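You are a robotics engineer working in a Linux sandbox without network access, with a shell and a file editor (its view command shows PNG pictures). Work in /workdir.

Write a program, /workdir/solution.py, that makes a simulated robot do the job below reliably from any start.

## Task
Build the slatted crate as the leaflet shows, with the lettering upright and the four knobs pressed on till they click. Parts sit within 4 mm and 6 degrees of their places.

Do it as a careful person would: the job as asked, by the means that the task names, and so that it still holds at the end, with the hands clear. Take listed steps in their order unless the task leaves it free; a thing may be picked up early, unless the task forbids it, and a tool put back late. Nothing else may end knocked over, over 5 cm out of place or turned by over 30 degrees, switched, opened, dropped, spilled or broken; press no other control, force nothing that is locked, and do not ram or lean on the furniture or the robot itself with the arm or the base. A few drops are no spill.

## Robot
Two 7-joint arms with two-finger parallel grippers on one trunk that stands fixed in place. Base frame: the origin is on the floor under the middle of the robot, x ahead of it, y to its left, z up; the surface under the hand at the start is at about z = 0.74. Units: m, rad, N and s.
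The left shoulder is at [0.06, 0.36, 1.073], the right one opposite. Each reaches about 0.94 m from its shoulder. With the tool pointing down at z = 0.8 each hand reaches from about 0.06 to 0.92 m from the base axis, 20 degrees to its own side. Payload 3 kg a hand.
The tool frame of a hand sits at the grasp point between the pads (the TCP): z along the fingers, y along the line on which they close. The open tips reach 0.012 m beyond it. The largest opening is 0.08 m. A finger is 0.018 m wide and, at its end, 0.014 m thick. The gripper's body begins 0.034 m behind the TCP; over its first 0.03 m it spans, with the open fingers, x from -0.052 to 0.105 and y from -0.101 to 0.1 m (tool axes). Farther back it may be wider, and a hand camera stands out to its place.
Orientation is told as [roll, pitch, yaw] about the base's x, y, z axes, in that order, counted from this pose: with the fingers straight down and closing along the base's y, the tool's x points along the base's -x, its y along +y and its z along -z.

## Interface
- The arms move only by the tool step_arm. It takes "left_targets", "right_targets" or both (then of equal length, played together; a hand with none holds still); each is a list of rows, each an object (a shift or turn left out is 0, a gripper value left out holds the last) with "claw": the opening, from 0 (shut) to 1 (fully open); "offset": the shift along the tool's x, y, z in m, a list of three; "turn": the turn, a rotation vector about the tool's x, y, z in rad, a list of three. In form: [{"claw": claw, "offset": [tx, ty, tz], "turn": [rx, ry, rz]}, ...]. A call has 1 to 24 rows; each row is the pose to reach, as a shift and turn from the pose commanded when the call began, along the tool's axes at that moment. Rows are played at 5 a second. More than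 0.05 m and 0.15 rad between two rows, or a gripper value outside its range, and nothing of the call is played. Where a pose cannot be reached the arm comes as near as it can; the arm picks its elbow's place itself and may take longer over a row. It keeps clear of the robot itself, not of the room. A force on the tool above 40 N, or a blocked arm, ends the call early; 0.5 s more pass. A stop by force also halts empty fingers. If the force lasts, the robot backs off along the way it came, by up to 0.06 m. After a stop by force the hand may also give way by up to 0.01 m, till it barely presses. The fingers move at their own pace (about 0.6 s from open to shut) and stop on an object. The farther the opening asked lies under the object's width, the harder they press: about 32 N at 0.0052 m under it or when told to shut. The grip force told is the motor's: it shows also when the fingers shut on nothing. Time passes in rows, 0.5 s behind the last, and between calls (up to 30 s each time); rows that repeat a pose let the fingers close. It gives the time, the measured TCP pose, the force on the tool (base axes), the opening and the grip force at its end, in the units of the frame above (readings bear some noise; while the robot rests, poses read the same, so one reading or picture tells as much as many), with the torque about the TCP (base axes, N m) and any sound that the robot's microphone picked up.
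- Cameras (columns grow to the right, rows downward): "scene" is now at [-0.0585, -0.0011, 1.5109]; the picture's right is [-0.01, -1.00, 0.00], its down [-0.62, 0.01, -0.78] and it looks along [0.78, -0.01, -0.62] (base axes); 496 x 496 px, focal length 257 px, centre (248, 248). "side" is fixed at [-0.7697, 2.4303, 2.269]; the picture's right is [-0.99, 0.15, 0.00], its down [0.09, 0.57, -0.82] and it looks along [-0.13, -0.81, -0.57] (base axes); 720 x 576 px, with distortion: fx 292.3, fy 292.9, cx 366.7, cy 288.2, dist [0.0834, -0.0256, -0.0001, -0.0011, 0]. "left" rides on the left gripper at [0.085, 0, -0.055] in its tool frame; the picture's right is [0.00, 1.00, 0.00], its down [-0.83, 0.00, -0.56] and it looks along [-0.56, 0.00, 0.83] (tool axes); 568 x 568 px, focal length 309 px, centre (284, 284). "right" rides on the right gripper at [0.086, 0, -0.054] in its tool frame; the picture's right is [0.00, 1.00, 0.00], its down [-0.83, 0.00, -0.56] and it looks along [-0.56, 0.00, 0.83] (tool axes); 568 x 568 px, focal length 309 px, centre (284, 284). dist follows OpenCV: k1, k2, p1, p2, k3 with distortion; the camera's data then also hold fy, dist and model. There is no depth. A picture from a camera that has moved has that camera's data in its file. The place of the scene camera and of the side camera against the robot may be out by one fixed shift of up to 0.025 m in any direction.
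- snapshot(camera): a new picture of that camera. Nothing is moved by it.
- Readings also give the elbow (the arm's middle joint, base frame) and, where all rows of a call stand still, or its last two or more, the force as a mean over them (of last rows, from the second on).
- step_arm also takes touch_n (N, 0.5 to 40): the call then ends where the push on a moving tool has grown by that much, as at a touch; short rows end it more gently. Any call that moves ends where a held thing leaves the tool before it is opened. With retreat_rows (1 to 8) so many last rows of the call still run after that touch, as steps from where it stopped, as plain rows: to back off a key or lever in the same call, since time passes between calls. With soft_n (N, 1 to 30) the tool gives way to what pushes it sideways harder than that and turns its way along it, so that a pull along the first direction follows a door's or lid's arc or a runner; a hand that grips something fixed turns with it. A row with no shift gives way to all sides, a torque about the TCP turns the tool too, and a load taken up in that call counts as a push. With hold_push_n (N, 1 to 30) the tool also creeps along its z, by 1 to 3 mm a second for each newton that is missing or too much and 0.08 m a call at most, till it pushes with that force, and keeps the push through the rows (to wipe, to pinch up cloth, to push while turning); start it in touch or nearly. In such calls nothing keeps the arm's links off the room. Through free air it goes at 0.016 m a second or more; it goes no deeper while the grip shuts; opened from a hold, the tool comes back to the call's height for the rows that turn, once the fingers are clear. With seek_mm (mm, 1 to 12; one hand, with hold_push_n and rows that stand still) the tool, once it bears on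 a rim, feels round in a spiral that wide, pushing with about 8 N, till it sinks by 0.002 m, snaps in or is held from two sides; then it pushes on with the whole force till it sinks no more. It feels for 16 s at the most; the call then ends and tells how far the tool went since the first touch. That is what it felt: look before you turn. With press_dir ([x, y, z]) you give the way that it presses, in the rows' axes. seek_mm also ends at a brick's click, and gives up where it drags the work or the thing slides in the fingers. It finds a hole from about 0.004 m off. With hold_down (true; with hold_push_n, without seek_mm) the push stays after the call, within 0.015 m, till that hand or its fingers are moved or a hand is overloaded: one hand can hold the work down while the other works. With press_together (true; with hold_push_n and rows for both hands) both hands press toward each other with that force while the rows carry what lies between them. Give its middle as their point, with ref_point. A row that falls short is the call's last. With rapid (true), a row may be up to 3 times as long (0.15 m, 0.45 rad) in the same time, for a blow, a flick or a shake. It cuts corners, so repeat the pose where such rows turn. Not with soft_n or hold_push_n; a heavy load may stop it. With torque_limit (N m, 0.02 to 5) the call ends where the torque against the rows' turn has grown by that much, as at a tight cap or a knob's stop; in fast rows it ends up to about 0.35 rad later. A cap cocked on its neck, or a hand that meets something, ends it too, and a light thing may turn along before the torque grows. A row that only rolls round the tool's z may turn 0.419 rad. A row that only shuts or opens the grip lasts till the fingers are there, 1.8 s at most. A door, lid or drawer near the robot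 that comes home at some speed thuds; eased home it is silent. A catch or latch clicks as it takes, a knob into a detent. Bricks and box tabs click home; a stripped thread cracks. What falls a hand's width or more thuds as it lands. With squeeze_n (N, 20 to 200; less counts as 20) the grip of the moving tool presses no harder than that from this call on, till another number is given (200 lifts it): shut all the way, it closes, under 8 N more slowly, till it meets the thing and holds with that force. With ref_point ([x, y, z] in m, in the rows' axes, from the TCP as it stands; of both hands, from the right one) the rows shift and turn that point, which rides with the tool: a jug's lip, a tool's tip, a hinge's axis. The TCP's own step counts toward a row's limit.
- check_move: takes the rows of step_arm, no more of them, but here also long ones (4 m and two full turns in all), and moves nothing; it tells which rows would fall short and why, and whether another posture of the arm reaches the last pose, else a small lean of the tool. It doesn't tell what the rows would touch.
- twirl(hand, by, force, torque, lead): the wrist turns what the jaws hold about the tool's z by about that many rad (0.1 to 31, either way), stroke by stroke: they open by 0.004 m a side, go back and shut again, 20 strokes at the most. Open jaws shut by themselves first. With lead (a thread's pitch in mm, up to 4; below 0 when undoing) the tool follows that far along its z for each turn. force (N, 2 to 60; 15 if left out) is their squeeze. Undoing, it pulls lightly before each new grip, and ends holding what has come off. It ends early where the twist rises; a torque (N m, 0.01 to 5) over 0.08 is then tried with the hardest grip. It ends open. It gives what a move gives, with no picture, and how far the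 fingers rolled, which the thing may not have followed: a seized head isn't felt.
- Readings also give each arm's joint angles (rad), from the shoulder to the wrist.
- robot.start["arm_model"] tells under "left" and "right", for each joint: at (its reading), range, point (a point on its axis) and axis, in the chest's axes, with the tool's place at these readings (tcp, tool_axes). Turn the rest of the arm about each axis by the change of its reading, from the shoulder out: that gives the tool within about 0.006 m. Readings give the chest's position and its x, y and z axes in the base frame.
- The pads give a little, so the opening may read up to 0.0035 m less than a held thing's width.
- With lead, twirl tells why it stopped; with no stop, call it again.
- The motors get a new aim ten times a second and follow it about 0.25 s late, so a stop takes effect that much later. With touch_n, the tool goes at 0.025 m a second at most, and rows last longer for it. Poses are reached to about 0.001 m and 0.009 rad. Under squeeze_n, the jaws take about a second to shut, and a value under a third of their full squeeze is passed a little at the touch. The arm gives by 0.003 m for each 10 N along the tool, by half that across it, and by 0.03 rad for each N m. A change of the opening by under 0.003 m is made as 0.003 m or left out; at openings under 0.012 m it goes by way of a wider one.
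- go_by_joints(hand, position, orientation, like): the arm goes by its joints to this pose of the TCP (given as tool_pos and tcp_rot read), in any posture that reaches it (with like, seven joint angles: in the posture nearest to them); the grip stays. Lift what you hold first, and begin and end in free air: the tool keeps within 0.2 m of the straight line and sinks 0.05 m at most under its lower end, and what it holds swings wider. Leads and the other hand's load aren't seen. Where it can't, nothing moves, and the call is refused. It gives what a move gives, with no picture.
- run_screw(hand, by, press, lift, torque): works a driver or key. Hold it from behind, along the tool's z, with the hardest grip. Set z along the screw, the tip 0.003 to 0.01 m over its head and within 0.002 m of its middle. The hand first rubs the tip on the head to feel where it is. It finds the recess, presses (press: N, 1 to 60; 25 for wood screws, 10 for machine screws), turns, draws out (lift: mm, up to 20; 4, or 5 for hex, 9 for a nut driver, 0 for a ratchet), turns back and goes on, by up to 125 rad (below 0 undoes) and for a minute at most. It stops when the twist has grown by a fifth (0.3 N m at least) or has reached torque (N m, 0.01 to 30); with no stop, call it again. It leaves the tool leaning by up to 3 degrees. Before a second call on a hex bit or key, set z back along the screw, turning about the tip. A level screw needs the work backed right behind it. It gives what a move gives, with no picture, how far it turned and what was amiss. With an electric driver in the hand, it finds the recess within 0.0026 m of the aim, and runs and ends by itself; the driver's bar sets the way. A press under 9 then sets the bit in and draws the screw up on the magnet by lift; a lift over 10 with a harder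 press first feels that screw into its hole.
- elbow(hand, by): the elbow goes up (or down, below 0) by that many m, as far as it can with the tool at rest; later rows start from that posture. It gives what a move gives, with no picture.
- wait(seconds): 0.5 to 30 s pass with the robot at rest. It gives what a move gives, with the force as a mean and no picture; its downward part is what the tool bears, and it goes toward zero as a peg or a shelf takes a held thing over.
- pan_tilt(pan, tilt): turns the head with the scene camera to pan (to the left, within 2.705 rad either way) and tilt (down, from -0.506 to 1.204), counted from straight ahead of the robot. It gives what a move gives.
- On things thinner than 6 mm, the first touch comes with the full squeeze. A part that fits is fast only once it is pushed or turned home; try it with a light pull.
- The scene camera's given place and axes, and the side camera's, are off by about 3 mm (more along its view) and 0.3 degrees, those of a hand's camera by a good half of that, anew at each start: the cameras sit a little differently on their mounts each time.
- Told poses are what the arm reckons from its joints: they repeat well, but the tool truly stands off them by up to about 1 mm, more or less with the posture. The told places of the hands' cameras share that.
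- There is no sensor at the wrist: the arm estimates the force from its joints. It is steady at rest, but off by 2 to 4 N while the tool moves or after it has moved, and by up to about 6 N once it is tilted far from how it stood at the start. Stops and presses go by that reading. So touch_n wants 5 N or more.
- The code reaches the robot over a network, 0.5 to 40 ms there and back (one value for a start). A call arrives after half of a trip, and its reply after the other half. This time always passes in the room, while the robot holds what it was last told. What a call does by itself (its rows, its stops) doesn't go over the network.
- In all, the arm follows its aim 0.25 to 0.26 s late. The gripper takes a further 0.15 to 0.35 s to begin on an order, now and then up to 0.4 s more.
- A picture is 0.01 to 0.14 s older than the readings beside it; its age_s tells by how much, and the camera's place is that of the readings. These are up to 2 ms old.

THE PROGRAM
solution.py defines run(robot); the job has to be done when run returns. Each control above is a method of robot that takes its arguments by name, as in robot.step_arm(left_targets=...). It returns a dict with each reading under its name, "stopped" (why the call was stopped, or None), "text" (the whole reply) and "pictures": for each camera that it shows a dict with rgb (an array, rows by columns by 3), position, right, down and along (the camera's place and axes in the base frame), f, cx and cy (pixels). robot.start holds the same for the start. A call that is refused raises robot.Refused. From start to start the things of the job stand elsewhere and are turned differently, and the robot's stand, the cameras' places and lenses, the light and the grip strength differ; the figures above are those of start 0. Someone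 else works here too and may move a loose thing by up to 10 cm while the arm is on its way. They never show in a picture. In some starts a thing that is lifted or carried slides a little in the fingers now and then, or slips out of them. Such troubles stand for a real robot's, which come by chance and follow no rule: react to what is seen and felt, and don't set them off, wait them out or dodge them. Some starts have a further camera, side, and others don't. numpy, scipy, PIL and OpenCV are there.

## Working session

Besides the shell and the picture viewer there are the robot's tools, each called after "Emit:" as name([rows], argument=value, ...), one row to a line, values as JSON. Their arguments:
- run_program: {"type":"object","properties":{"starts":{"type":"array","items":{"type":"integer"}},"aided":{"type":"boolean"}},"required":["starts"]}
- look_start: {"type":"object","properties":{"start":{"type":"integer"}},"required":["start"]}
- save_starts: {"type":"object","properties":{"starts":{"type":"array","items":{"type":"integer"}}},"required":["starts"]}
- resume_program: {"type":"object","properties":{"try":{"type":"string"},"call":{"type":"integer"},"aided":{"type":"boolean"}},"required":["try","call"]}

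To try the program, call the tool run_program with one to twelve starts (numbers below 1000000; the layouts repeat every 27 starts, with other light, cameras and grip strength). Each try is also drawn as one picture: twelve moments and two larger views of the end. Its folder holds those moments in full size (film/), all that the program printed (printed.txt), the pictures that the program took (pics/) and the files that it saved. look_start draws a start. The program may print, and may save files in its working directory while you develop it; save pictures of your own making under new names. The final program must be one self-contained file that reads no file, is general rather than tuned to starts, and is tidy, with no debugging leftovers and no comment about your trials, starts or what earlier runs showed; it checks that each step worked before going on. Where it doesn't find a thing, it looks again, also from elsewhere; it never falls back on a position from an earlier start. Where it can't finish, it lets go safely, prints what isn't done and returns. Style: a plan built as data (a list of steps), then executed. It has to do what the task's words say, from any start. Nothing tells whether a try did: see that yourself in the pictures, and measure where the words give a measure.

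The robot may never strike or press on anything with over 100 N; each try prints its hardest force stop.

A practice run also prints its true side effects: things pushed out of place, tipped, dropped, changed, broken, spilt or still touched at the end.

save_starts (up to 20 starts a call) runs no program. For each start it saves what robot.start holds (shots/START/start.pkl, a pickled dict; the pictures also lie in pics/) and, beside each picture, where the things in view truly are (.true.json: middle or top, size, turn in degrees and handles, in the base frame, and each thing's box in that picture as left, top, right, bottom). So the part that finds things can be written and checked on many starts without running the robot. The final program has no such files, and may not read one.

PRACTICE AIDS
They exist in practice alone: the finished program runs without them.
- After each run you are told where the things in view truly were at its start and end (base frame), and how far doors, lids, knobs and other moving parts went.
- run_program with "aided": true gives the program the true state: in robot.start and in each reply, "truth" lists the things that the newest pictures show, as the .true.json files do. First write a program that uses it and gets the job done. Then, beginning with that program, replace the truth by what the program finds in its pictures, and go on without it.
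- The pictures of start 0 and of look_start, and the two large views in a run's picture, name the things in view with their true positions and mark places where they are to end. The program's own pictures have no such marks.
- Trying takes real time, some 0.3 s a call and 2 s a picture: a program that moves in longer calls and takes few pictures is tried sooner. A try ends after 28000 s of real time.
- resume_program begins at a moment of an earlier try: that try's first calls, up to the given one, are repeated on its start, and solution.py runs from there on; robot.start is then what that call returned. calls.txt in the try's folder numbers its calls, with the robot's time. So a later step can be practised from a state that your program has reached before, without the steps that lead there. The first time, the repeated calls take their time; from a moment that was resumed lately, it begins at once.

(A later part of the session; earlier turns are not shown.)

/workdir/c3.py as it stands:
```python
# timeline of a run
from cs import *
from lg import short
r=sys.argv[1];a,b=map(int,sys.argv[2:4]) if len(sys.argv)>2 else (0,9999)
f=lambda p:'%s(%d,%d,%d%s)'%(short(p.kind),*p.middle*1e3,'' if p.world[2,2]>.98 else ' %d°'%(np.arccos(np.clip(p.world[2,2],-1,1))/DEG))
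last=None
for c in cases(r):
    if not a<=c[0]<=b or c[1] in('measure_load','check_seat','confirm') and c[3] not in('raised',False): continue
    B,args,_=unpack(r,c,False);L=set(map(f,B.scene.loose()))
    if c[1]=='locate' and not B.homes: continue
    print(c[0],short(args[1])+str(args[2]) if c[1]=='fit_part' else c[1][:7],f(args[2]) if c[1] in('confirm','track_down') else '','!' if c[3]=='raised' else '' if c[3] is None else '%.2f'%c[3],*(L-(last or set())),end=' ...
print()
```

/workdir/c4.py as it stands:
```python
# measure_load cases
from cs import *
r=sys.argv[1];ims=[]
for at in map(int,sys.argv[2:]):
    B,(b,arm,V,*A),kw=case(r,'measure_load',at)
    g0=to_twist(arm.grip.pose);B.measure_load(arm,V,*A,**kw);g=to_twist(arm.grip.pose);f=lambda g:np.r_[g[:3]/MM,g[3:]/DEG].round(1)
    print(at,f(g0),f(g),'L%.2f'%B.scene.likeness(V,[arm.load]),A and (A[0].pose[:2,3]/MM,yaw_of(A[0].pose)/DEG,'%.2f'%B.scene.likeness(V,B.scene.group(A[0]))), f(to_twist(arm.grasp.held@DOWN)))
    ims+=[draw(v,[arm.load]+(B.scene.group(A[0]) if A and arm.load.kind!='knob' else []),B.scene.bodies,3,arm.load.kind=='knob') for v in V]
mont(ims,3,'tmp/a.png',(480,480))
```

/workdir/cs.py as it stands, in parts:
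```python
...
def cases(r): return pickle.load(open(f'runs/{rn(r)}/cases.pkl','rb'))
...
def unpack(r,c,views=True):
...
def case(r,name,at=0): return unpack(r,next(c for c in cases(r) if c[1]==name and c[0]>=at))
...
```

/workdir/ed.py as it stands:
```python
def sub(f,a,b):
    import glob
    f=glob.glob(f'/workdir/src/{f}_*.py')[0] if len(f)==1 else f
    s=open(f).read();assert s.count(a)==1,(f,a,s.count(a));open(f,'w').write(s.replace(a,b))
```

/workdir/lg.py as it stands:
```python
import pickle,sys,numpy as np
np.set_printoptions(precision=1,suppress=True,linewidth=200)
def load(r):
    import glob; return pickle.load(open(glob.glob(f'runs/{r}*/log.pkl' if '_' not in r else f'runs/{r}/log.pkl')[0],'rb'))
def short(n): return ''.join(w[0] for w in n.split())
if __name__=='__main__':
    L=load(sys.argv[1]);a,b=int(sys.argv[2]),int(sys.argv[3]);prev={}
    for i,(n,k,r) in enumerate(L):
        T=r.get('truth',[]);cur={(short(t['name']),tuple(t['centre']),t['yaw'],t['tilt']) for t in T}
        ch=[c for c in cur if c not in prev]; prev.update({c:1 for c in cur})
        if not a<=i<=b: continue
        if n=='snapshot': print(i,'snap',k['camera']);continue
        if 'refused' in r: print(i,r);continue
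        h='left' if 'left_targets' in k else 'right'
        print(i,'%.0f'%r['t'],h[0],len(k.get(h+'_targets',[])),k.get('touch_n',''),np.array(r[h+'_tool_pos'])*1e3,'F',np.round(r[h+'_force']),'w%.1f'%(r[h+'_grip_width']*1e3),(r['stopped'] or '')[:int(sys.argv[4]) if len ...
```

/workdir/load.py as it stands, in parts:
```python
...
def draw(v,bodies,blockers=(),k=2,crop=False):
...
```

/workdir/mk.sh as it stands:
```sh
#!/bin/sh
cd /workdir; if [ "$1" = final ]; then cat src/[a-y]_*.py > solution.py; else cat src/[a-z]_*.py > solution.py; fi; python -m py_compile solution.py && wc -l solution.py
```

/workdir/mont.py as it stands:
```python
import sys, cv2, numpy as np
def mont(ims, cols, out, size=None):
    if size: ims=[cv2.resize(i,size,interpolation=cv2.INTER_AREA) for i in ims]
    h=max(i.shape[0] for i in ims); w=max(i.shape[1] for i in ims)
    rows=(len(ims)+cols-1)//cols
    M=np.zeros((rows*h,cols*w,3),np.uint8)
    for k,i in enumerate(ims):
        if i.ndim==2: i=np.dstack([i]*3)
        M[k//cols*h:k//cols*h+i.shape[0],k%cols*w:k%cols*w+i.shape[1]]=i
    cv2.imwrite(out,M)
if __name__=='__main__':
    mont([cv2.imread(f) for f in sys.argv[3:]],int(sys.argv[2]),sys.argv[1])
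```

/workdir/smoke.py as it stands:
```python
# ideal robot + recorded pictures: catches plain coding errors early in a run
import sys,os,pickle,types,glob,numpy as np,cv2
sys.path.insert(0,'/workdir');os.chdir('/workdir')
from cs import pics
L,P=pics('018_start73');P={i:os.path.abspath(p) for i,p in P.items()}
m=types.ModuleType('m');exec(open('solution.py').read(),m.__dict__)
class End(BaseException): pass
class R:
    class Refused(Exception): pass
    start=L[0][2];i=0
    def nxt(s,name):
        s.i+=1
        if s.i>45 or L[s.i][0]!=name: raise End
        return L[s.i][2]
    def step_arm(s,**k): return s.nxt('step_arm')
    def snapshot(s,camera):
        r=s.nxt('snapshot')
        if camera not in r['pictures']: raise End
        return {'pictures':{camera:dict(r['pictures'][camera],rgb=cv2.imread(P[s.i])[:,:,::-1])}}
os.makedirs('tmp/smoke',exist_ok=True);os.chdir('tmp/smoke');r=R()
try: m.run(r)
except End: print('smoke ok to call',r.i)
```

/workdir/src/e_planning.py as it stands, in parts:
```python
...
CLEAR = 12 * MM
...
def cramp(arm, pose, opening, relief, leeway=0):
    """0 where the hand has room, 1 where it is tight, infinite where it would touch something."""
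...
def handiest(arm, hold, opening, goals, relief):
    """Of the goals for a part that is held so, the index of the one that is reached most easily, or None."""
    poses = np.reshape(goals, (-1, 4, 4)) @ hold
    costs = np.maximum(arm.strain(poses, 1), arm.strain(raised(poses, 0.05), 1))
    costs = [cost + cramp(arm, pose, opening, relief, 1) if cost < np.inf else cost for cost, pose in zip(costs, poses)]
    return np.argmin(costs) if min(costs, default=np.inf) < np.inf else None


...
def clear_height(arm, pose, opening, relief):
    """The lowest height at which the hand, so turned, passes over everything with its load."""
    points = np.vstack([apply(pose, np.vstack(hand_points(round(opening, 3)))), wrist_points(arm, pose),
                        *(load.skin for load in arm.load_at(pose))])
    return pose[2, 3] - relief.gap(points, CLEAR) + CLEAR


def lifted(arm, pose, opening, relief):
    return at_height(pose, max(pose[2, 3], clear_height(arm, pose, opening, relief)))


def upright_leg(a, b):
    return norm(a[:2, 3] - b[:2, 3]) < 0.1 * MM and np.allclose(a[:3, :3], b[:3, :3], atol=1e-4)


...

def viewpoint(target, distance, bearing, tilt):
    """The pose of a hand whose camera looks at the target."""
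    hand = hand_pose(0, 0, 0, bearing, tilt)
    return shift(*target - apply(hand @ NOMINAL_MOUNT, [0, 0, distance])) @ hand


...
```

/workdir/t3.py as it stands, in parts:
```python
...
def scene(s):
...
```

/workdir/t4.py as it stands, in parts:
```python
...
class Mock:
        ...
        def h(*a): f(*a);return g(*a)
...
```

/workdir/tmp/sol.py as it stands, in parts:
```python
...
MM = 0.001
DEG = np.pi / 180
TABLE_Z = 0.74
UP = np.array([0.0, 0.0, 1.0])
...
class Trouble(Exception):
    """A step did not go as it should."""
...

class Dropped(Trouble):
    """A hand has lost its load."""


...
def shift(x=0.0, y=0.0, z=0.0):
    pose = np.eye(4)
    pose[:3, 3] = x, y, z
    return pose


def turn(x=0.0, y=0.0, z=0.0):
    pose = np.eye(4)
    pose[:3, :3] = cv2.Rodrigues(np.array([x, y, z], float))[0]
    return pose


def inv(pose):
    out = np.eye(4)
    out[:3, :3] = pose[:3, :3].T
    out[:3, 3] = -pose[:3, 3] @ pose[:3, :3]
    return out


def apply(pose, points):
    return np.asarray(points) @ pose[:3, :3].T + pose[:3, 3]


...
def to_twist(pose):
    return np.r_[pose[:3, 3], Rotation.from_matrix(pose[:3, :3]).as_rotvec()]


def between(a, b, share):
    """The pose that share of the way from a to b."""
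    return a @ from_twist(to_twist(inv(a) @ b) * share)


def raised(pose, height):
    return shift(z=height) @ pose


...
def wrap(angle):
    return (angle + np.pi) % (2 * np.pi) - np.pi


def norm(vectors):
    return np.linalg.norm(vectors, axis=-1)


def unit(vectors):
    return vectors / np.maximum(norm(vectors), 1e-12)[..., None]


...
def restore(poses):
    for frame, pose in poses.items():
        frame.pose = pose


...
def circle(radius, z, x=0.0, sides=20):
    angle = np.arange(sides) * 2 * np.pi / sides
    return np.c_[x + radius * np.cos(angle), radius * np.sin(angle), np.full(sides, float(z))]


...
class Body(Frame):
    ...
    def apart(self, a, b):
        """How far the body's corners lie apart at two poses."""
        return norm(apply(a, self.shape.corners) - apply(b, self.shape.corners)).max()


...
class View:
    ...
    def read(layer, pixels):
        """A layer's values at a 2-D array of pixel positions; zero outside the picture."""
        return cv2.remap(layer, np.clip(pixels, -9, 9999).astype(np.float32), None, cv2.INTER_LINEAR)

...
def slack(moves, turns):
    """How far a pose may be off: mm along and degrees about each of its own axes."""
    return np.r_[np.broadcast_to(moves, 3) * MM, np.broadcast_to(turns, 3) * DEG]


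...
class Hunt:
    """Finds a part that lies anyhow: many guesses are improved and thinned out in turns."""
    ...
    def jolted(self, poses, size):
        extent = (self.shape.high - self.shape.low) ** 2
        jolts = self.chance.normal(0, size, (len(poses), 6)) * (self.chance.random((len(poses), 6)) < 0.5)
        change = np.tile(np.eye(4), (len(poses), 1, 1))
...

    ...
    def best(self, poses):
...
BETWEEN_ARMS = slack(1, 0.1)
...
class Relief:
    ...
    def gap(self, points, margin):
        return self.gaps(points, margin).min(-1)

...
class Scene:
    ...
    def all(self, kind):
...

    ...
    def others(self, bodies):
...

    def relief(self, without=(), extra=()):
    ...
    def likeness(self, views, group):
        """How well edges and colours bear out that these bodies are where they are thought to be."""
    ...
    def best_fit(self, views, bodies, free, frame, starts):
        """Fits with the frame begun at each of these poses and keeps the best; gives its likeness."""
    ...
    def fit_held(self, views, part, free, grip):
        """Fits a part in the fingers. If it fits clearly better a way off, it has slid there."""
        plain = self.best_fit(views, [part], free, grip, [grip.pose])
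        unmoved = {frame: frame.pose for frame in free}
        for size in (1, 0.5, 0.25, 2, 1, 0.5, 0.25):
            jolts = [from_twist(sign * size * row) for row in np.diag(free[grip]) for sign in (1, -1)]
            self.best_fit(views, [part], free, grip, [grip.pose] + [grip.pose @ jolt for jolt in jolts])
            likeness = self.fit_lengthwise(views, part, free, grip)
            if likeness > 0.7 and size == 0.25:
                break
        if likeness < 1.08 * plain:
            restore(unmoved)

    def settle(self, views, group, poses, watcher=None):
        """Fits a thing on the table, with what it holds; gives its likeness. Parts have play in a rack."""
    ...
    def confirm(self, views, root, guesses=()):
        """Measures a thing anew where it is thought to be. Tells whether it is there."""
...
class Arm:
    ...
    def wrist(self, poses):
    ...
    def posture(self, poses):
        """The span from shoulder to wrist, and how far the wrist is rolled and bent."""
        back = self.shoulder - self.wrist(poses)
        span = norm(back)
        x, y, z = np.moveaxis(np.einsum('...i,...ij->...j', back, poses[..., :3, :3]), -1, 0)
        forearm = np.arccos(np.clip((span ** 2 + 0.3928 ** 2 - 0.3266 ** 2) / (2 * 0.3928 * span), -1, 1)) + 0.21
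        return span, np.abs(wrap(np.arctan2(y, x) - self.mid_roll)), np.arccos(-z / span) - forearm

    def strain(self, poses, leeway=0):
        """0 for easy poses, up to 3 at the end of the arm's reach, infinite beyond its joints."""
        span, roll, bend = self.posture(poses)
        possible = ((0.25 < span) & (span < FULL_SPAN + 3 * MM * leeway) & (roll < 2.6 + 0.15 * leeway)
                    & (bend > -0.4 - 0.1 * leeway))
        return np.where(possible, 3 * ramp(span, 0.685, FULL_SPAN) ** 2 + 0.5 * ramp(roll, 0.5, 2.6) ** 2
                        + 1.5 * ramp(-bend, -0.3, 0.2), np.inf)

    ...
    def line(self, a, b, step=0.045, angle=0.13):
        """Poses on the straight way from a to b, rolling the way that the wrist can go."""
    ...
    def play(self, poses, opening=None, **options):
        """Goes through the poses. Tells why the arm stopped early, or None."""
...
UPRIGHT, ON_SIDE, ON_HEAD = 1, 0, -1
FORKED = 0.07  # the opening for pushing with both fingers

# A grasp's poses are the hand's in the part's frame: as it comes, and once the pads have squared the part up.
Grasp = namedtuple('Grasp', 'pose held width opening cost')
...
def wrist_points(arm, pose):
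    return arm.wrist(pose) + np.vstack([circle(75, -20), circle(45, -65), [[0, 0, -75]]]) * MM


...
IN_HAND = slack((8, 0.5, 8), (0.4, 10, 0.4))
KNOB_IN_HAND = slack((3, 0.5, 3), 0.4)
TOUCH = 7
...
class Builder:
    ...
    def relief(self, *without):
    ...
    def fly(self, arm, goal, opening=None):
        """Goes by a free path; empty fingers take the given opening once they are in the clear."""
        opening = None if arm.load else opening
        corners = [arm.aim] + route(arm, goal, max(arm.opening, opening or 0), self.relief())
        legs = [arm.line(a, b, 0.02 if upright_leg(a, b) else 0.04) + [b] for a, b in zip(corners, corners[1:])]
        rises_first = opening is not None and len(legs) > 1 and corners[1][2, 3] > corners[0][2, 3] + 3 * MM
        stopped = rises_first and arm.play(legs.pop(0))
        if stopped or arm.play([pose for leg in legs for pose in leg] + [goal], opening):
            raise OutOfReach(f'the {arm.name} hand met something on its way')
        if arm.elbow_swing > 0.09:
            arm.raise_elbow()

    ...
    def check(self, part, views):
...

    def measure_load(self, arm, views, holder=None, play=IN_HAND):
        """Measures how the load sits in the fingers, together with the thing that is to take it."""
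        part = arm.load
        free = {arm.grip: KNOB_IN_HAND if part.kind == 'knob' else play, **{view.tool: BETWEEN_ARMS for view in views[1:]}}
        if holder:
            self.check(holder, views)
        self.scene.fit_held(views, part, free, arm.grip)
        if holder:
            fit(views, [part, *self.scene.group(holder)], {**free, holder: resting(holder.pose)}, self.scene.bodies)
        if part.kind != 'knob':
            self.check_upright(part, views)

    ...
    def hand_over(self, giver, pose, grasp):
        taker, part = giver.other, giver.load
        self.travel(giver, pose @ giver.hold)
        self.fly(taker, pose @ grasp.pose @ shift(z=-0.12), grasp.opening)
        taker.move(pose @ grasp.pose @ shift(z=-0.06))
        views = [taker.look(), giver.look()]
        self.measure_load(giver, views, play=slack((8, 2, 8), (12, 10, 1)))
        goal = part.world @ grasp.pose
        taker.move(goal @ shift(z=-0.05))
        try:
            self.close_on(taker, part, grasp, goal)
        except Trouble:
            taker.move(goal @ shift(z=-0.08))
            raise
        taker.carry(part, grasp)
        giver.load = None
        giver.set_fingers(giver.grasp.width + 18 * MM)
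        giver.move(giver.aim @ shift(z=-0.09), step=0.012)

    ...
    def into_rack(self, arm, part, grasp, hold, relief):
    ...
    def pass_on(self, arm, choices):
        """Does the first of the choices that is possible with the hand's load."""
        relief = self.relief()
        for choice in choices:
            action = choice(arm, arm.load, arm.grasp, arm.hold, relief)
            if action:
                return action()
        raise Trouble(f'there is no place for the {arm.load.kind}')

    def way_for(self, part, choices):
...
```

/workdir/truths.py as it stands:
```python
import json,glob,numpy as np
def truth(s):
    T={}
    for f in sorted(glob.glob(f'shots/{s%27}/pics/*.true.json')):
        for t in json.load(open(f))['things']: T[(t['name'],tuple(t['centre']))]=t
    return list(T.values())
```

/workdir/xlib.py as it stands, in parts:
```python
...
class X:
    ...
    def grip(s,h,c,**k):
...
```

View /workdir/tmp/a.png

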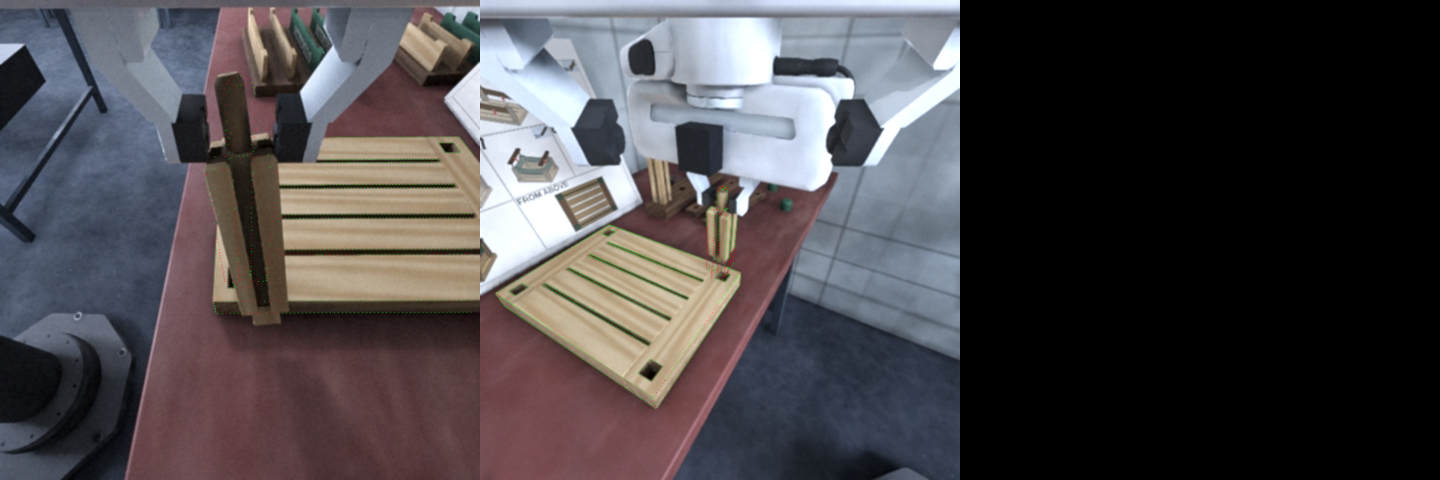

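```bash
cd /workdir && nproc && cat > c10.py <<'E'
# likeness of held parts
from cs import *
from lg import short
import time
for r in sys.argv[1:]:
    out=[]
    for c in cases(r):
        if c[1]!='measure_load': continue
        B,(b,arm,V,*A),kw=unpack(r,c);kw.pop('play',0);t=time.time()
        try: B.measure_load(arm,V,*A,**kw)
        except Trouble as e: out.append('%d %s'%(c[0],e));continue
        g=to_twist(arm.grip.pose);L=B.scene.likeness(V,[arm.load])
        big=norm(g[:3])>2.5*MM or norm(g[3:])>2.5*DEG
        out.append('%s %.2f'%(short(arm.load.kind),L)+(' @%d %s'%(c[0],np.r_[g[:3]/MM,g[3:]/DEG].round().astype(int).tolist()) if big or L<.6 else ''))
    print(r,*out,sep=', ')
E
for s in 94 83 81 82 101 73; do OMP_NUM_THREADS=1 python c10.py $s & done; wait
python - <<'E'
from cs import *
L=lg.load('022_start83');m=L[0][2]['arm_model']['right'];R=L[459][2]
q=np.array(R['right_joint angles'])-m['at'];T=shift(*R['chest position']);P=[];A=[]
for p,a,d in zip(m['point'],m['axis'],q):
    P.append(apply(T,p));A.append(T[:3,:3]@a);T=T@shift(*p)@turn(*np.array(a)*d)@shift(*-np.array(p))
print(np.round(np.array(P)*1e3),np.round(np.array(A)*100))
B,_,_=case('022_start83','recover',459);a=B.arms[1];print(a.wrist(a.tool.pose)*1e3,[(b.kind,b.middle*1e3) for b in B.scene.all('knob')])
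E
```

```text
2
94, b 0.90, k 0.74, p 0.87, p 0.84, p 0.89, p 0.89, lps 0.90, lps 0.88, sps 0.86, sps 0.86, lgs 0.94 @265 [-1, 0, 6, 0, 0, 0], lgs 0.92, sgs 0.83, sgs 0.94, b 0.83, b 0.91, k 0.76, k 0.69, k 0.73, k 0.82, k 0.65
82, p 0.89, p 0.82, p 0.90 @78 [0, 0, 4, 0, 0, 1], p 0.88, lps 0.85, lps 0.91, sps 0.89, sps 0.84, lgs 0.88, lgs 0.89, sgs 0.85, sgs 0.86, b 0.81, b 0.84, k 0.78, k 0.76, k 0.72, k 0.63
81, k 0.65, k 0.75, p 0.87, b 0.82, p 0.91, p 0.84, p 0.89, lps 0.93, lps 0.79, sps 0.85 @201 [-3, 0, 0, 0, 0, 0], sps 0.88, lgs 0.79, lgs 0.79, lgs 0.83 @262 [-5, 0, -2, 0, -13, 0], sgs 0.84, sgs 0.83, b 0.80, b 0.87, k 0.71, k 0.80, k 0.69, k 0.68
83, b 0.96, k 0.73, k 0.75, p 0.85, p 0.82, p 0.81, p 0.83, p 0.84, p 0.85, lps 0.90, lps 0.78 @207 [0, 0, -3, 0, 2, 0], lps 0.74 @213 [0, 0, -3, 0, 3, 0], lps 0.84 @219 [1, 0, -2, 0, 3, 0], sps 0.81, sps 0.84, lgs 0.73, lgs 0.78, sgs 0.88, sgs 0.82, b 0.81, b 0.83, k 0.72, k 0.69
101, k 0.69, p 0.85, p 0.86, p 0.86, p 0.86, lps 0.83, lps 0.80, sps 0.85, sps 0.85, lgs 0.83, lgs 0.76, sgs 0.84, sgs 0.66, b 0.87, b 0.88, k 0.73, k 0.75, k 0.84, k 0.83, k 0.64, k 0.60
73, k 0.68, p 0.86, p 0.87, p 0.90, p 0.85, lps 0.77, lps 0.89, sps 0.78, sps 0.82, lgs 0.86, lgs 0.86, sgs 0.90, sgs 0.87, b 0.83, b 0.89 @349 [9, 0, 7, 0, 0, 0], b 0.87 @366 [-11, 0, 0, 0, 0, 0], b 0.90 @371 [-11, 0, 0, -1, 0, 0], b 0.89 @376 [-11, 0, 0, 0, 0, 0], b 0.85 @381 [-11, 0, 0, 0, 0, 0], b 0.88 @386 [-11, 0, 0, 0, 0, 0], b 0.87 @391 [-11, 0, 0, 0, 0, 0], b 0.87 @401 [-11, 0, 0, 0, 0, 0], b 0.86 @406 [-11, 0, 0, 0, 0, 0], b 0.87 @411 [-11, 0, 0, -1, 0, 0], b 0.86 @416 [-11, 0, 0, 0, 0, 0], b 0.89 @421 [-11, 0, 0, 0, 0, 0], b 0.89 @426 [-11, 0, 0, 0, 0, 0], b 0.88 @436 [-11, 0, 0, -1, 0, 0], b 0.89 @441 [-11, 0, 0, 0, 0, 0], b 0.86 @446 [-11, 0, 0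, -1, 0, 0], k 0.70, k 0.72, k 0.66, k 0.64, k 0.60 @519 [0, 0, 1, 0, -3, 0], k 0.59 @524 [0, 0, 1, 0, -4, 1], k 0.60 @529 [0, 0, 0, 0, -4, 0], k 0.60 @534 [0, 0, 0, 0, -5, 0]
[[  60. -360. 1073.]
 [  60. -360. 1073.]
 [ 333. -286. 1214.]
 [ 368. -276. 1140.]
 [ 698. -186.  946.]
 [ 698. -186.  946.]
 [ 810. -151.  872.]] [[  0.   0. 100.]
 [-26.  97.   0.]
 [ 86.  23.  44.]
 [-26.  97.   0.]
 [ 72.  20. -67.]
 [-37.  92. -12.]
 [ 33.   1. -94.]]
[ 695.2 -179.5  944.7] [('knob', array([ 681.3, -103.7,  875.3])), ('knob', array([ 535.3, -106.7,  875.3])), ('knob', array([567.6,  50.4, 774. ]))]
```

```bash
cd /workdir && cp -r src tmp/src022 && python - <<'E'
from ed import sub
sub('e', '''    return arm.wrist(pose) + np.vstack([circle(75, -20), circle(45, -65), [[0, 0, -75]]]) * MM
''','''    """Points under the wrist and the forearm's end, which bulge to the left."""
    wrist = arm.wrist(pose)
    back = unit(unit(arm.shoulder - wrist) + 0.6 * UP)
    left = unit(np.cross(pose[:3, 2], back))
    centres = wrist + np.array([[0, 0], [0.045, 0], [0.085, 0], [0, 0.06], [0.07, 0.06]]) @ [left, back]
    return (centres[:, None] + BOWL).reshape(-1, 3)
''')
sub('e','''FORKED = 0.07  # the opening for pushing with both fingers
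''','''FORKED = 0.07  # the opening for pushing with both fingers
BOWL = np.vstack([circle(62, 0), circle(50, -37), circle(27, -56, sides=10), [[0, 0, -62]]]) * MM
''')
E
sh mk.sh; cat par.sh; cat dry.py; python - <<'E'
from cs import *
B,a,k=case('022_start84','fit_part',73);arm=B.loaded;R=B.relief()
for ch in (B.into_crate,B.into_rack,B.onto_table,B.to_other_hand,B.onto_side):
    act=ch(arm,arm.load,arm.grasp,arm.hold,R);print(ch.__name__,bool(act))
    if ch==B.to_other_hand:
        g,pose,gr=act.args;np.set_printoptions(precision=3);print(pose,pose@arm.hold,pose@gr.pose,arm.aim,sep='\n')
        P=np.array(arm.line(arm.aim,pose@arm.hold));print(np.array(arm.posture(P)).round(2))
E
```

```text
2399 solution.py
# par.sh MODE N... : t4.py on two cores
cd /workdir; export OMP_NUM_THREADS=1 OPENBLAS_NUM_THREADS=1; m=$1; shift; python load.py; echo "$@" | tr ' ' '\n' | KEEP=1 xargs -P2 -I{} python t4.py $m {} 2>&1 | sort -n -s
into_crate False
into_rack True
onto_table False
to_other_hand Falsecat: dry.py: No such file or directory
Traceback (most recent call last):
  File "<stdin>", line 6, in <module>
AttributeError: 'NoneType' object has no attribute 'args'
```

```bash
cd /workdir && cat t4.py; python - <<'E'
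from cs import *
B,a,k=case('022_start84','fit_part',73);arm=B.loaded;R=B.relief()
np.set_printoptions(precision=3)
act=B.into_rack(arm,arm.load,arm.grasp,arm.hold,R);_,h,pl=act.args;g=h.pose@pl@arm.hold;print(g,arm.aim,sep='\n')
P=np.array(arm.line(raised(arm.aim,.12),raised(g,.06)));print(np.array(arm.posture(P)).round(2))
E
```

```text
# planning dry run with an ideal robot and no pictures
from t3 import *
import traceback,os
class Mock:
    class Refused(Exception): pass
    def __init__(s):
        s.start=R.start;s.state=dict(R.start);s.n=0;s.rows=0
    def elbow(s,**k): return s.state
    def step_arm(s,**k):
        s.n+=1
        for a in s.B.arms:
            rows=k.get(a.name+'_targets')
            if not rows: continue
            s.rows+=len(rows);prev=np.eye(4)
            for r in rows:
                P=from_twist(np.r_[r['offset'],r['turn']]);dd=to_twist(inv(prev)@P);prev=P
                assert norm(dd[:3])<0.05 and norm(dd[3:])<0.15,dd
            P=a.aim@P
            s.state[a.name+'_tool_pos']=P[:3,3];s.state[a.name+'_tcp_rot']=Rotation.from_matrix((P@DOWN)[:3,:3]).as_euler('xyz')
            if 'claw' in r: s.state[a.name+'_grip_width']=r['claw']*.08 or s.w
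        s.state['heard']='snap';return s.state
def ab(k): return ''.join(x[0] for x in k.split())
def mock(o,verbose):
    M=Mock();B=M.B=Builder(M);M.w=0
    Builder.refind=Builder.check=Builder.measure_load=Builder.check_seat=lambda *a,**k:True;Builder.search=lambda *a:False;Arm.look=lambda s,**k:None
    def wrap_(name,f):
        g=getattr(B,name)
        def h(*a): f(*a);return g(*a)
        setattr(B,name,h)
    wrap_('take_hold',lambda w:(w.cost>2.2 or verbose) and o.append('%s:%s%.1f/%.1f'%(ab(w.part.kind),w.arm.name[0],w.grasp.cost,w.cost)))
    wrap_('close_on',lambda a,p,g,q:setattr(M,'w',g.width))
    wrap_('slide',lambda t,g:t.apart(t.pose,g)>.008 and o.append('[%s %s]'%(t.kind[0],d(B.homes[t],g))))
    wrap_('set_down',lambda a,p:o.append('>%s%s'%(ab(a.load.kind),'' if p[2,2]>.99 else '%.0f°'%(np.arccos(p[2,2])/DEG))))
    wrap_('insert',lambda a,h,p:(h.kind!='floor' or verbose) and o.append('>'+h.kind))
    wrap_('hand_over',lambda a,p,g:o.append('HO%.1f'%g.cost))
    wrap_('shove',lambda w:(o.append('%s(%s %s)'%('poke' if w.arm.load else 'draw' if w.on_top else 'fork' if w.opening else 'push',ab(w.thing.kind),d(w.thing.pose,w.goal))),w.arm.load or setattr(M,'w',0)))
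    return M,B
def dry(s,verbose=False):
    o=[];M,B=mock(o,verbose)
    def survey(self):
        self.scene=scene(s);self.homes={b:b.pose for b in self.scene.bodies}
    Builder.survey=survey
    t=time.time()
    try:
        for st in make_plan(): getattr(B,st.action.__name__)(*st.arguments)
    except Trouble as e: o.append('FAIL %s: %s'%(st.title,e) if 'seen' not in str(e) else '-'); verbose and traceback.print_exc()
    print(s,*o,'|',M.n,'t%d'%(time.time()-t),flush=True)
    return B
def drop(n):
    import dr
    D=dr.drops()[n];S,V=dr.setup(D);b=Body(D['kind'],D['last']);f=f'tmp/found{n}.pkl'
    if not os.path.exists(f):
        for x in S.bodies:
            if x.kind in(*SLOTS,'floor') and norm(x.middle-b.middle)<.22: S.confirm(V,x)
        L=S.track_down(V,b,.15);S.bodies.append(b);pickle.dump((S,L),open(f,'wb'))
    S,L=pickle.load(open(f,'rb'));b=S.bodies[-1];o=[ab(b.kind),'L%.2f'%L,b.world[2,:3].round(1),b.parent and b.parent.kind];M,B=mock(o,True)
    S.bodies=[x for x in S.bodies if x is b or x.kind!=b.kind or x.parent]
    B.scene=S;B.homes={b:b.pose for b in S.bodies};B.spot=S.floor.pose;t=time.time()
    try:
        while b.parent is not S.floor: B.fit_part(b.kind,1+sum(x.parent is S.floor for x in S.all(b.kind)))
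    except Trouble as e: o.append('FAIL %s'%e)
    print(n,*o,'OK' if b.parent is S.floor else 'NOT','t%d'%(time.time()-t),flush=True)
def far(n):
    rng=np.random.default_rng(n);S=scene(n%27);kind='bar' if n%3 else 'knob';S.bodies=[b for b in S.bodies if b not in S.loose()];rel=S.relief()
    while True:
        b=as_delivered(kind)[0];b.pose=shift(rng.uniform(.85,.96),rng.uniform(-.55,-.1))@b.pose@turn(z=np.pi/2+rng.normal(0,.35))
        if rel.gap(b.skin,.025)>-MM and S.table.inset(b.skin).min()>.015 and S.table.inset(b.middle)>.04: break
    S.bodies.append(b);o=[kind[0],'%d,%d,%d°'%(*b.middle[:2]*1e3,yaw_of(b.pose)/DEG)];M,B=mock(o,False);B.scene=S;B.homes={b:b.pose for b in S.bodies};t=time.time()
    try:
        for st in make_plan()[1:8]: getattr(B,st.action.__name__)(*st.arguments)
        B.fit_part(kind,1);B.put_racks_back()
    except Trouble as e: o.append('FAIL %s'%e);pickle.dump(S,open(f'tmp/far{n}.pkl','wb'))
    print(n,*[x for x in o if x[:2]!='[f'],'t%d'%(time.time()-t),flush=True)
if __name__=='__main__':
    if sys.argv[1]=='f':
        for s in map(int,sys.argv[2:]): far(s)
    elif sys.argv[1]=='l': dry(int(sys.argv[2]))
    elif sys.argv[1]=='d':
        for s in map(int,sys.argv[2:]): drop(s)
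    else:
        for s in map(int,sys.argv[1:]): dry(s,len(sys.argv)==2)
[[-0.003 -0.02   1.     0.795]
 [ 0.001 -1.    -0.02  -0.177]
 [ 1.     0.001  0.003  0.824]
 [ 0.     0.     0.     1.   ]]
[[ 0.028 -1.    -0.002  0.582]
 [-1.    -0.028 -0.004 -0.098]
 [ 0.004  0.002 -1.     0.782]
 [ 0.     0.     0.     1.   ]]
[[ 0.49  0.49  0.48  0.48  0.47  0.47  0.47  0.47  0.47  0.47  0.47  0.47  0.48  0.48  0.49  0.5   0.5   0.51  0.52  0.53  0.54  0.54  0.55  0.56]
 [ 0.41  0.48  0.54  0.6   0.65  0.71  0.76  0.81  0.85  0.89  0.93  0.95  0.97  0.97  0.96  0.93  0.88  0.79  0.67  0.53  0.37  0.22  0.1   0.02]
 [ 0.64  0.56  0.48  0.4   0.31  0.23  0.15  0.06 -0.02 -0.1  -0.18 -0.26 -0.34 -0.41 -0.47 -0.53 -0.58 -0.61 -0.64 -0.64 -0.63 -0.59 -0.54 -0.48]]
```

```bash
cd /workdir && python - <<'E'
from ed import sub
import re
s=open('src/e_planning.py').read()
a=s.index('def upright_leg');b=s.index('def viewpoint')
s=s[:a]+'''def paced(path):
    """Poses along the path, a row's time apart."""
    steps = np.array([to_twist(inv(a) @ b) for a, b in zip(path, path[1:])])
    rows = np.max([norm(steps[:, :3]) / 0.04, norm(steps[:, 3:]) / 0.13, np.abs(np.diff(path[:, 2, 3])) / 0.02], 0)
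    times = np.r_[0, np.cumsum(rows + 1e-6)]
    places = np.interp(np.linspace(0, times[-1], int(times[-1]) + 1, endpoint=False), times, np.arange(len(path)))
    return [between(path[int(place)], path[int(place) + 1], place % 1) for place in places] + [path[-1]]


def route(arm, goal, opening, relief):
    """A free path for the hand: its way up, and its way across and down. A load is carried low."""
    def drawn_in(pose, distance):
        return lifted(arm, shift(*unit((arm.shoulder - pose[:3, 3])[:2]) * distance) @ pose, opening, relief)

    for first, second in sorted(itertools.product((0, 0.05, 0.12, 0.22), repeat=2), key=sum):
        stops = [drawn_in(arm.aim, 0), drawn_in(arm.aim, first), drawn_in(goal, second), drawn_in(goal, 0)]
        across = np.array(stops[:1] + [pose for a, b in zip(stops, stops[1:]) for pose in arm.line(a, b, CLEAR, 0.1)])
        index, straight = np.arange(len(across)), across[:, 2, 3].copy()
        slopes = 1.5 * CLEAR * np.maximum(np.abs(index - index[:, None]) - 1, 0)
        needed = ([clear_height(arm, pose, opening, relief) for pose in across] - slopes).max(1)
        sagging = (straight - slopes)[:, [0, -1]].max(1)
        for heights in [sagging, straight] if arm.load else [straight]:
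            across[:, 2, 3] = np.maximum(needed, heights)
            up, down = arm.line(arm.aim, across[0], 0.02), arm.line(across[-1], goal, 0.02)
            if np.isfinite(arm.strain(np.array([*up, *across, *down]), leeway=1)).all():
                return up, paced(across) + [across[-1]] * (len(down) > 1) + down
    raise NoWay(f'the {arm.name} hand has no free way')


'''+s[b:]
open('src/e_planning.py','w').write(s)
sub('e','''    return pose[2, 3] - relief.gap(points, CLEAR) + CLEAR
''','''    return pose[2, 3] - min(relief.gap(points, CLEAR), points[:, 2].min() - TABLE_Z - 0.02) + CLEAR
''')
sub('a','''class Dropped(Trouble):''','''class NoWay(OutOfReach):
    """A hand has not set out, for want of a path."""


class Dropped(Trouble):''')
sub('f','''        corners = [arm.aim] + route(arm, goal, max(arm.opening, opening or 0), self.relief())
        legs = [arm.line(a, b, 0.02 if upright_leg(a, b) else 0.04) + [b] for a, b in zip(corners, corners[1:])]
        rises_first = opening is not None and len(legs) > 1 and corners[1][2, 3] > corners[0][2, 3] + 3 * MM
        stopped = rises_first and arm.play(legs.pop(0))
        if stopped or arm.play([pose for leg in legs for pose in leg] + [goal], opening):
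''','''        up, onward = route(arm, goal, max(arm.opening, opening or 0), self.relief())
        rises_first = opening is not None and up[-1][2, 3] > arm.aim[2, 3] + 3 * MM
        if (rises_first and arm.play(up)) or arm.play(up * int(not rises_first) + onward + [goal], opening):
''')
sub('f','''            if action:
                return action()
        raise Trouble(f'there is no place''','''            if action:
                with suppress(NoWay):
                    return action()
        raise Trouble(f'there is no place''')
sub('e','''    poses = np.reshape(goals, (-1, 4, 4)) @ hold
    costs = np.maximum(arm.strain(poses, 1), arm.strain(raised(poses, 0.05), 1))
    costs = [cost + cramp(arm, pose, opening, relief, 1) if cost < np.inf else cost for cost, pose in zip(costs, poses)]
''','''    poses, leeway = np.reshape(goals, (-1, 4, 4)) @ hold, int(bool(arm.load))
    costs = np.maximum(arm.strain(poses, leeway), arm.strain(raised(poses, 0.05), leeway))
    costs = [cost + (cost < np.inf and cramp(arm, pose, opening, relief, leeway)) for cost, pose in zip(costs, poses)]
''')
sub('d','''        """The span from shoulder to wrist, and how far the wrist is rolled and bent."""''','''        """The span from shoulder to wrist, how far the wrist is rolled and bent, and how far it is turned over."""''')
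sub('d','''        return span, np.abs(wrap(np.arctan2(y, x) - self.mid_roll)), np.arccos(-z / span) - forearm
''','''        over = (x * poses[..., 2, 0] + y * poses[..., 2, 1]) / np.maximum(np.hypot(x, y), 0.2)
        return span, np.abs(wrap(np.arctan2(y, x) - self.mid_roll)), np.arccos(-z / span) - forearm, over
''')
sub('d','''        span, roll, bend = self.posture(poses)''','''        span, roll, bend, over = self.posture(poses)''')
sub('d','''                    & (bend > -0.4 - 0.1 * leeway))''','''                    & (bend > -0.4 - 0.1 * leeway) & (over < 0.4 + 0.15 * leeway))''')
sub('c','''        """Fits a part in the fingers. If it fits clearly better a way off, it has slid there."""''','''        """Fits a part in the fingers; gives its likeness. If it fits clearly better a way off, it has slid there."""''')
sub('c','''        if likeness < 1.08 * plain:
            restore(unmoved)
''','''        if likeness < 1.08 * plain:
            restore(unmoved)
        return likeness
''')
sub('f','''    def measure_load(self, arm, views, holder=None, play=IN_HAND):
        """Measures how the load sits in the fingers, together with the thing that is to take it."""
        part = arm.load
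        free = {arm.grip: KNOB_IN_HAND if part.kind == 'knob' else play, **{view.tool: BETWEEN_ARMS for view in views[1:]}}
        if holder:
            self.check(holder, views)
        self.scene.fit_held(views, part, free, arm.grip)
''','''    def measure_load(self, arm, views, holder=None):
        """Measures how the load sits in the fingers, together with the thing that is to take it."""
        part, free = arm.load, {view.tool: BETWEEN_ARMS for view in views[1:]}
        if holder:
            self.check(holder, views)
        for free[arm.grip] in [KNOB_IN_HAND] if part.kind == 'knob' else [IN_HAND, ASKEW_IN_HAND]:
            if self.scene.fit_held(views, part, free, arm.grip) > 0.7:
                break
''')
sub('f','''KNOB_IN_HAND =''','''ASKEW_IN_HAND = slack((8, 2, 8), (8, 10, 4))
KNOB_IN_HAND =''')
sub('f',''', play=slack((8, 2, 8), (12, 10, 1)))''',')')
E
sh mk.sh; python smoke.py; time python c4.py 84 42; python c3.py 83 195 225; python lg.py 022_start83 200 226
```

```text
2409 solution.py
smoke ok to call 34
42 [-0.   0.   0.4  0.  -0.   0. ] [-1.2 -0.1 16.5  1.3  0.4 -2.3] L0.45 (array([673.4,  97.2]), np.float64(1.5768062895584287), '0.93') [ 0.  0. 83.  0.  0.  0.]
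195 lps2   b(578,-265,746) k(741,-410,750) k(836,-155,750) k(546,-201,750) k(621,-326,750) b(721,598,746) | 
200 427 l 3  [586.6 405.7 802.5] F [ 1. -0. -1.] w24.6 
201 429 l 7 7 [586.6 405.5 773.5] F [ 0. -1. -1.] w24.6 
202 431 l 3  [586.6 405.5 773.6] F [ 0. -1. -1.] w6.0 
203 432 l 6  [586.8 405.6 801.8] F [ 0. -0. -2.] w6.0 
204 437 l 22  [530.4  -9.6 919.5] F [ 2. -0. -3.] w6.0 
205 441 r 17  [ 434.9 -162.5 1018.6] F [-0.  2.  0.] w79.6 
206 snap right
207 snap left
208 445 l 2  [530.9  -8.8 910.8] F [ 0. -0. -3.] w6.0 
209 450 l 24 7 [531.1  -9.2 816.7] F [ 1.  0. -1.] w6.0 
210 452 l 8 7 [531.9 -10.3 793.7] F [ 2. -1.  0.] w6.0 stopped in row 8 (left ha
211 456 l 14  [531.6  -9.5 916.2] F [ 1. -0. -3.] w6.0 
212 snap right
213 snap left
214 459 l 2  [531.6  -9.5 909.9] F [ 1. -1. -2.] w6.0 
215 465 l 24 7 [531.8  -9.8 815.7] F [ 1. -0. -1.] w6.0 
216 467 l 8 7 [532.2 -10.7 793.4] F [-0. -1. -1.] w6.0 stopped in row 8 (left ha
217 470 l 14  [531.7 -10.1 916. ] F [-0. -0. -2.] w6.0 
218 snap right
219 snap left
220 474 l 2  [532.  -11.6 912.1] F [-1.  0. -2.] w6.0 
221 479 l 24 7 [531.9 -11.3 817.8] F [ 2. -1. -1.] w6.0 
222 482 l 8 7 [532.  -11.5 793.4] F [ 1.  0. -1.] w6.0 stopped in row 8 (left ha
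223 483 l 3  [532.  -11.4 793.4] F [ 1.  0. -1.] w23.9 
224 485 l 4  [531.8 -11.5 828.6] F [ 1. -0. -2.] w23.9 
225 snap left
226 snap right
real	0m12.212s
user	0m12.359s
sys	0m0.064s
```

View /workdir/tmp/a.png

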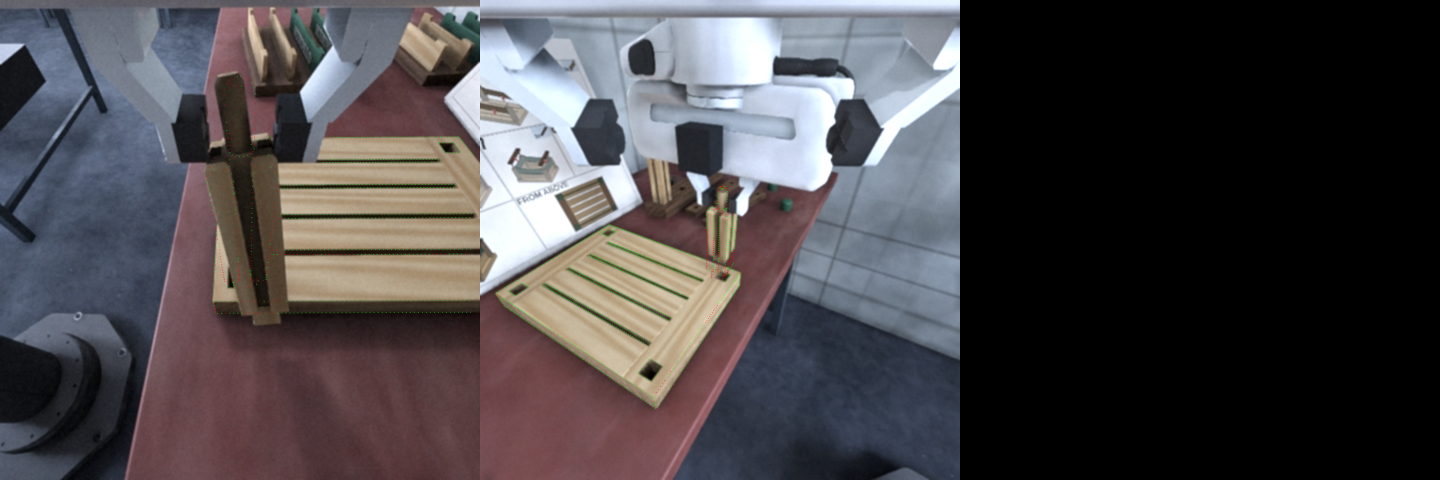

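```bash
cd /workdir && python - <<'E'
from cs import *
import time
B,(b,arm,V,*A),kw=case('84','measure_load',42);S=B.scene;p=arm.load
B.check(A[0],V);t=time.time()
h=Hunt(V,p.shape,S.others([p]));G=h.best(h.jolted(np.tile(p.world,(20000,1,1)),10*MM))
f=lambda g:np.r_[g[:3]/MM,g[3:]/DEG].round(1)
G=[inv(arm.tool.pose)@g@inv(p.pose) for g in G]
for g in G: print(f(to_twist(g)))
print(S.best_fit(V,[p],{arm.grip:slack(8,8),V[1].tool:BETWEEN_ARMS},arm.grip,G),f(to_twist(arm.grip.pose)),time.time()-t)
ims=[draw(v,[p],S.bodies,3) for v in V]
B,(b,arm,V,*A),kw=case('83','measure_load',207);B.measure_load(arm,V,*A);ims+=[draw(V[1],[arm.load],B.scene.bodies,3)]
mont(ims,3,'tmp/a.png',(480,480))
E
grep -n "def draw" -A14 load.py
```

```text
[-2.4 -0.6 19.9  8.3 21.1 -3.3]
[ 4.8 -1.9 21.3  9.8 18.2  3.9]
[-8.1  1.6 19.1  7.8 26.4 -7.2]
[ -3.3   2.5  18.8   7.8  20.8 -12. ]
[ 4.9 -0.5 25.4  8.8 17.8 -7. ]
[-7.   1.9 27.4  9.6 29.1 -7.9]
0.7168747068745801 [-0.8 -0.4 18.2  9.  18.7 -1.5] 4.027084827423096
18:def draw(v,bodies,blockers=(),k=2,crop=False):
19-    im=cv2.resize(np.clip(v.image[:,:,::-1]*1.3,0,255).astype('u1'),None,fx=k,fy=k,interpolation=cv2.INTER_CUBIC); A=[]
20-    for b in bodies:
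21-        i=v.visible_edges(b,list(dict.fromkeys([*bodies,*blockers])))
22-        if not len(i): continue
23-        P,m,_,w,c=match_edges(v,b,i,1)
24-        for q,mm,cc in zip(v.project(P)[0],m,c):
25-            A.append(q); cv2.circle(im,tuple(np.round(((q+.5)*k-.5)*16).astype(int)),12,(0,255,0) if abs(mm)<1 and cc>0.02 else (0,0,255),-1,cv2.LINE_AA,4)
26-    if crop and A:
27-        A=np.array(A)*k;lo=np.maximum(A.min(0)-30,0).astype(int);hi=(A.max(0)+30).astype(int);im=im[lo[1]:hi[1],lo[0]:hi[0]]
28-    return np.ascontiguousarray(im[::-1,::-1])
```

View /workdir/tmp/a.png

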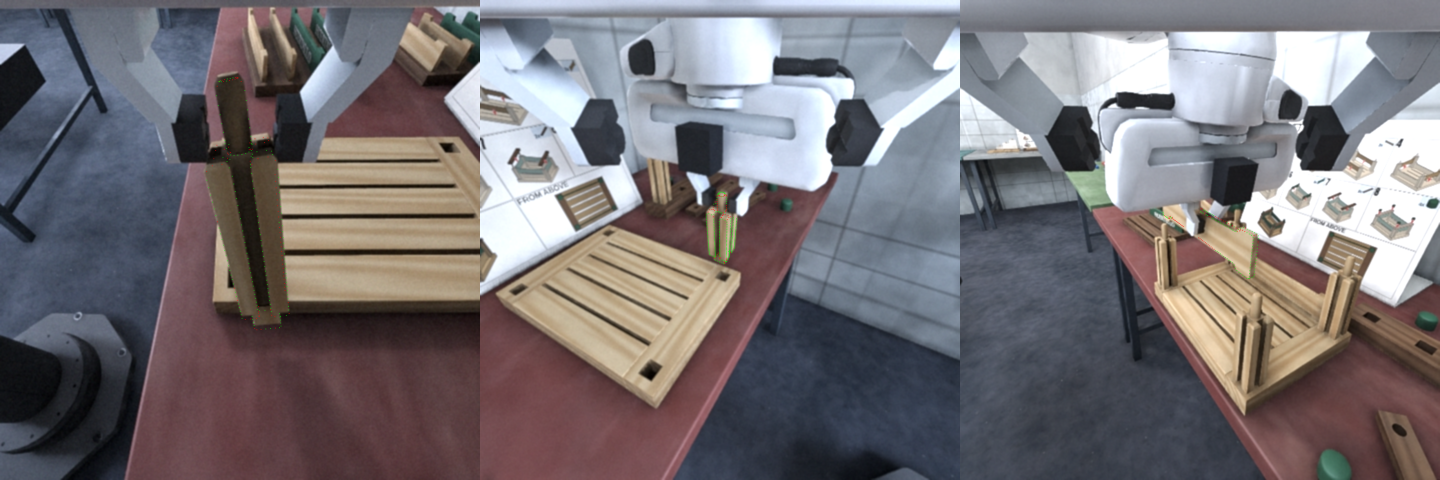

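```bash
cd /workdir && cat > c11.py <<'E'
# snug against loose hold
from cs import *
from lg import short
for r in sys.argv[1:]:
    out=[]
    for c in cases(r):
        if c[1]!='measure_load': continue
        B,(b,arm,V,*A),kw=unpack(r,c);S=B.scene;p=arm.load
        if p.kind=='knob': continue
        if A: S.confirm(V,A[0])
        g0=arm.grip.pose;W={v.tool:BETWEEN_ARMS for v in V[1:]};w0={f:f.pose for f in W}
        a=S.best_fit(V,[p],{arm.grip:slack((.3,.5,.1),(.4,.1,.4)),**W},arm.grip,[g0]);g1=arm.grip.pose;restore(w0);arm.grip.pose=g0
        S.fit_held(V,p,{arm.grip:IN_HAND,**W},arm.grip);b=S.likeness(V,[p]);g=to_twist(inv(g1)@arm.grip.pose)
        if norm(g[:3])>1*MM or norm(g[3:])>.8*DEG: out.append('%s@%d %.2f %.2f %s'%(short(p.kind),c[0],a,b,np.r_[g[[0,2]]/MM,g[4]/DEG].round(1).tolist()))
    print(r,*out,sep=', ')
E
for s in 94 83 81 82 101 72; do OMP_NUM_THREADS=1 python c11.py $s & done; wait; python - <<'E'
from cs import *
B,(b,arm,V,*A),kw=case('83','measure_load',207);B.scene.confirm(V,A[0]);ims=[draw(V[1],[arm.load],B.scene.bodies,6,True)];B.measure_load(arm,V,*A);ims+=[draw(v,[arm.load],B.scene.bodies,6,True) for v in V[::-1]]
mont(ims,3,'tmp/a.png',(420,420))
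E
```

```text
72, lps@148 0.78 0.91 [0.4, 4.8, -0.0], sps@194 0.78 0.86 [-1.3, -0.3, -0.3]
94, p@161 0.79 0.87 [0.0, 0.1, -1.9], lgs@265 0.59 0.93 [-0.4, 7.3, 0.2], sgs@302 0.73 0.83 [-1.3, -0.1, 0.0]
101, p@82 0.80 0.86 [1.1, -0.2, -0.5], lps@187 0.81 0.84 [-0.2, -1.6, 0.2], lgs@293 0.75 0.84 [0.4, -2.0, 0.3]
81, lps@153 0.92 0.91 [0.4, 2.1, -0.6], lps@172 0.86 0.90 [0.6, 1.9, -1.1], sps@201 0.69 0.88 [-2.3, 0.5, -0.2], lgs@257 0.78 0.90 [-0.8, -0.7, -0.0], lgs@262 0.44 0.86 [-4.1, 0.6, -12.6]
82, p@78 0.76 0.90 [0.4, 3.4, 0.0], sgs@239 0.78 0.85 [0.7, -0.8, -0.2]
83, b@29 0.90 0.96 [-1.4, 0.7, 0.6], lps@188 0.89 0.91 [0.7, -0.8, 0.3], lps@207 0.81 0.81 [-0.2, -3.4, 1.3], lps@213 0.76 0.81 [0.2, -2.1, -0.0], sps@248 0.73 0.82 [-3.1, 1.5, 0.1], sps@267 0.77 0.84 [-0.9, -0.4, 0.4], lgs@304 0.72 0.84 [-1.7, 1.2, 0.2], sgs@323 0.81 0.88 [-1.1, 0.1, 0.1], sgs@353 0.77 0.85 [-1.6, 0.1, 0.2]
```

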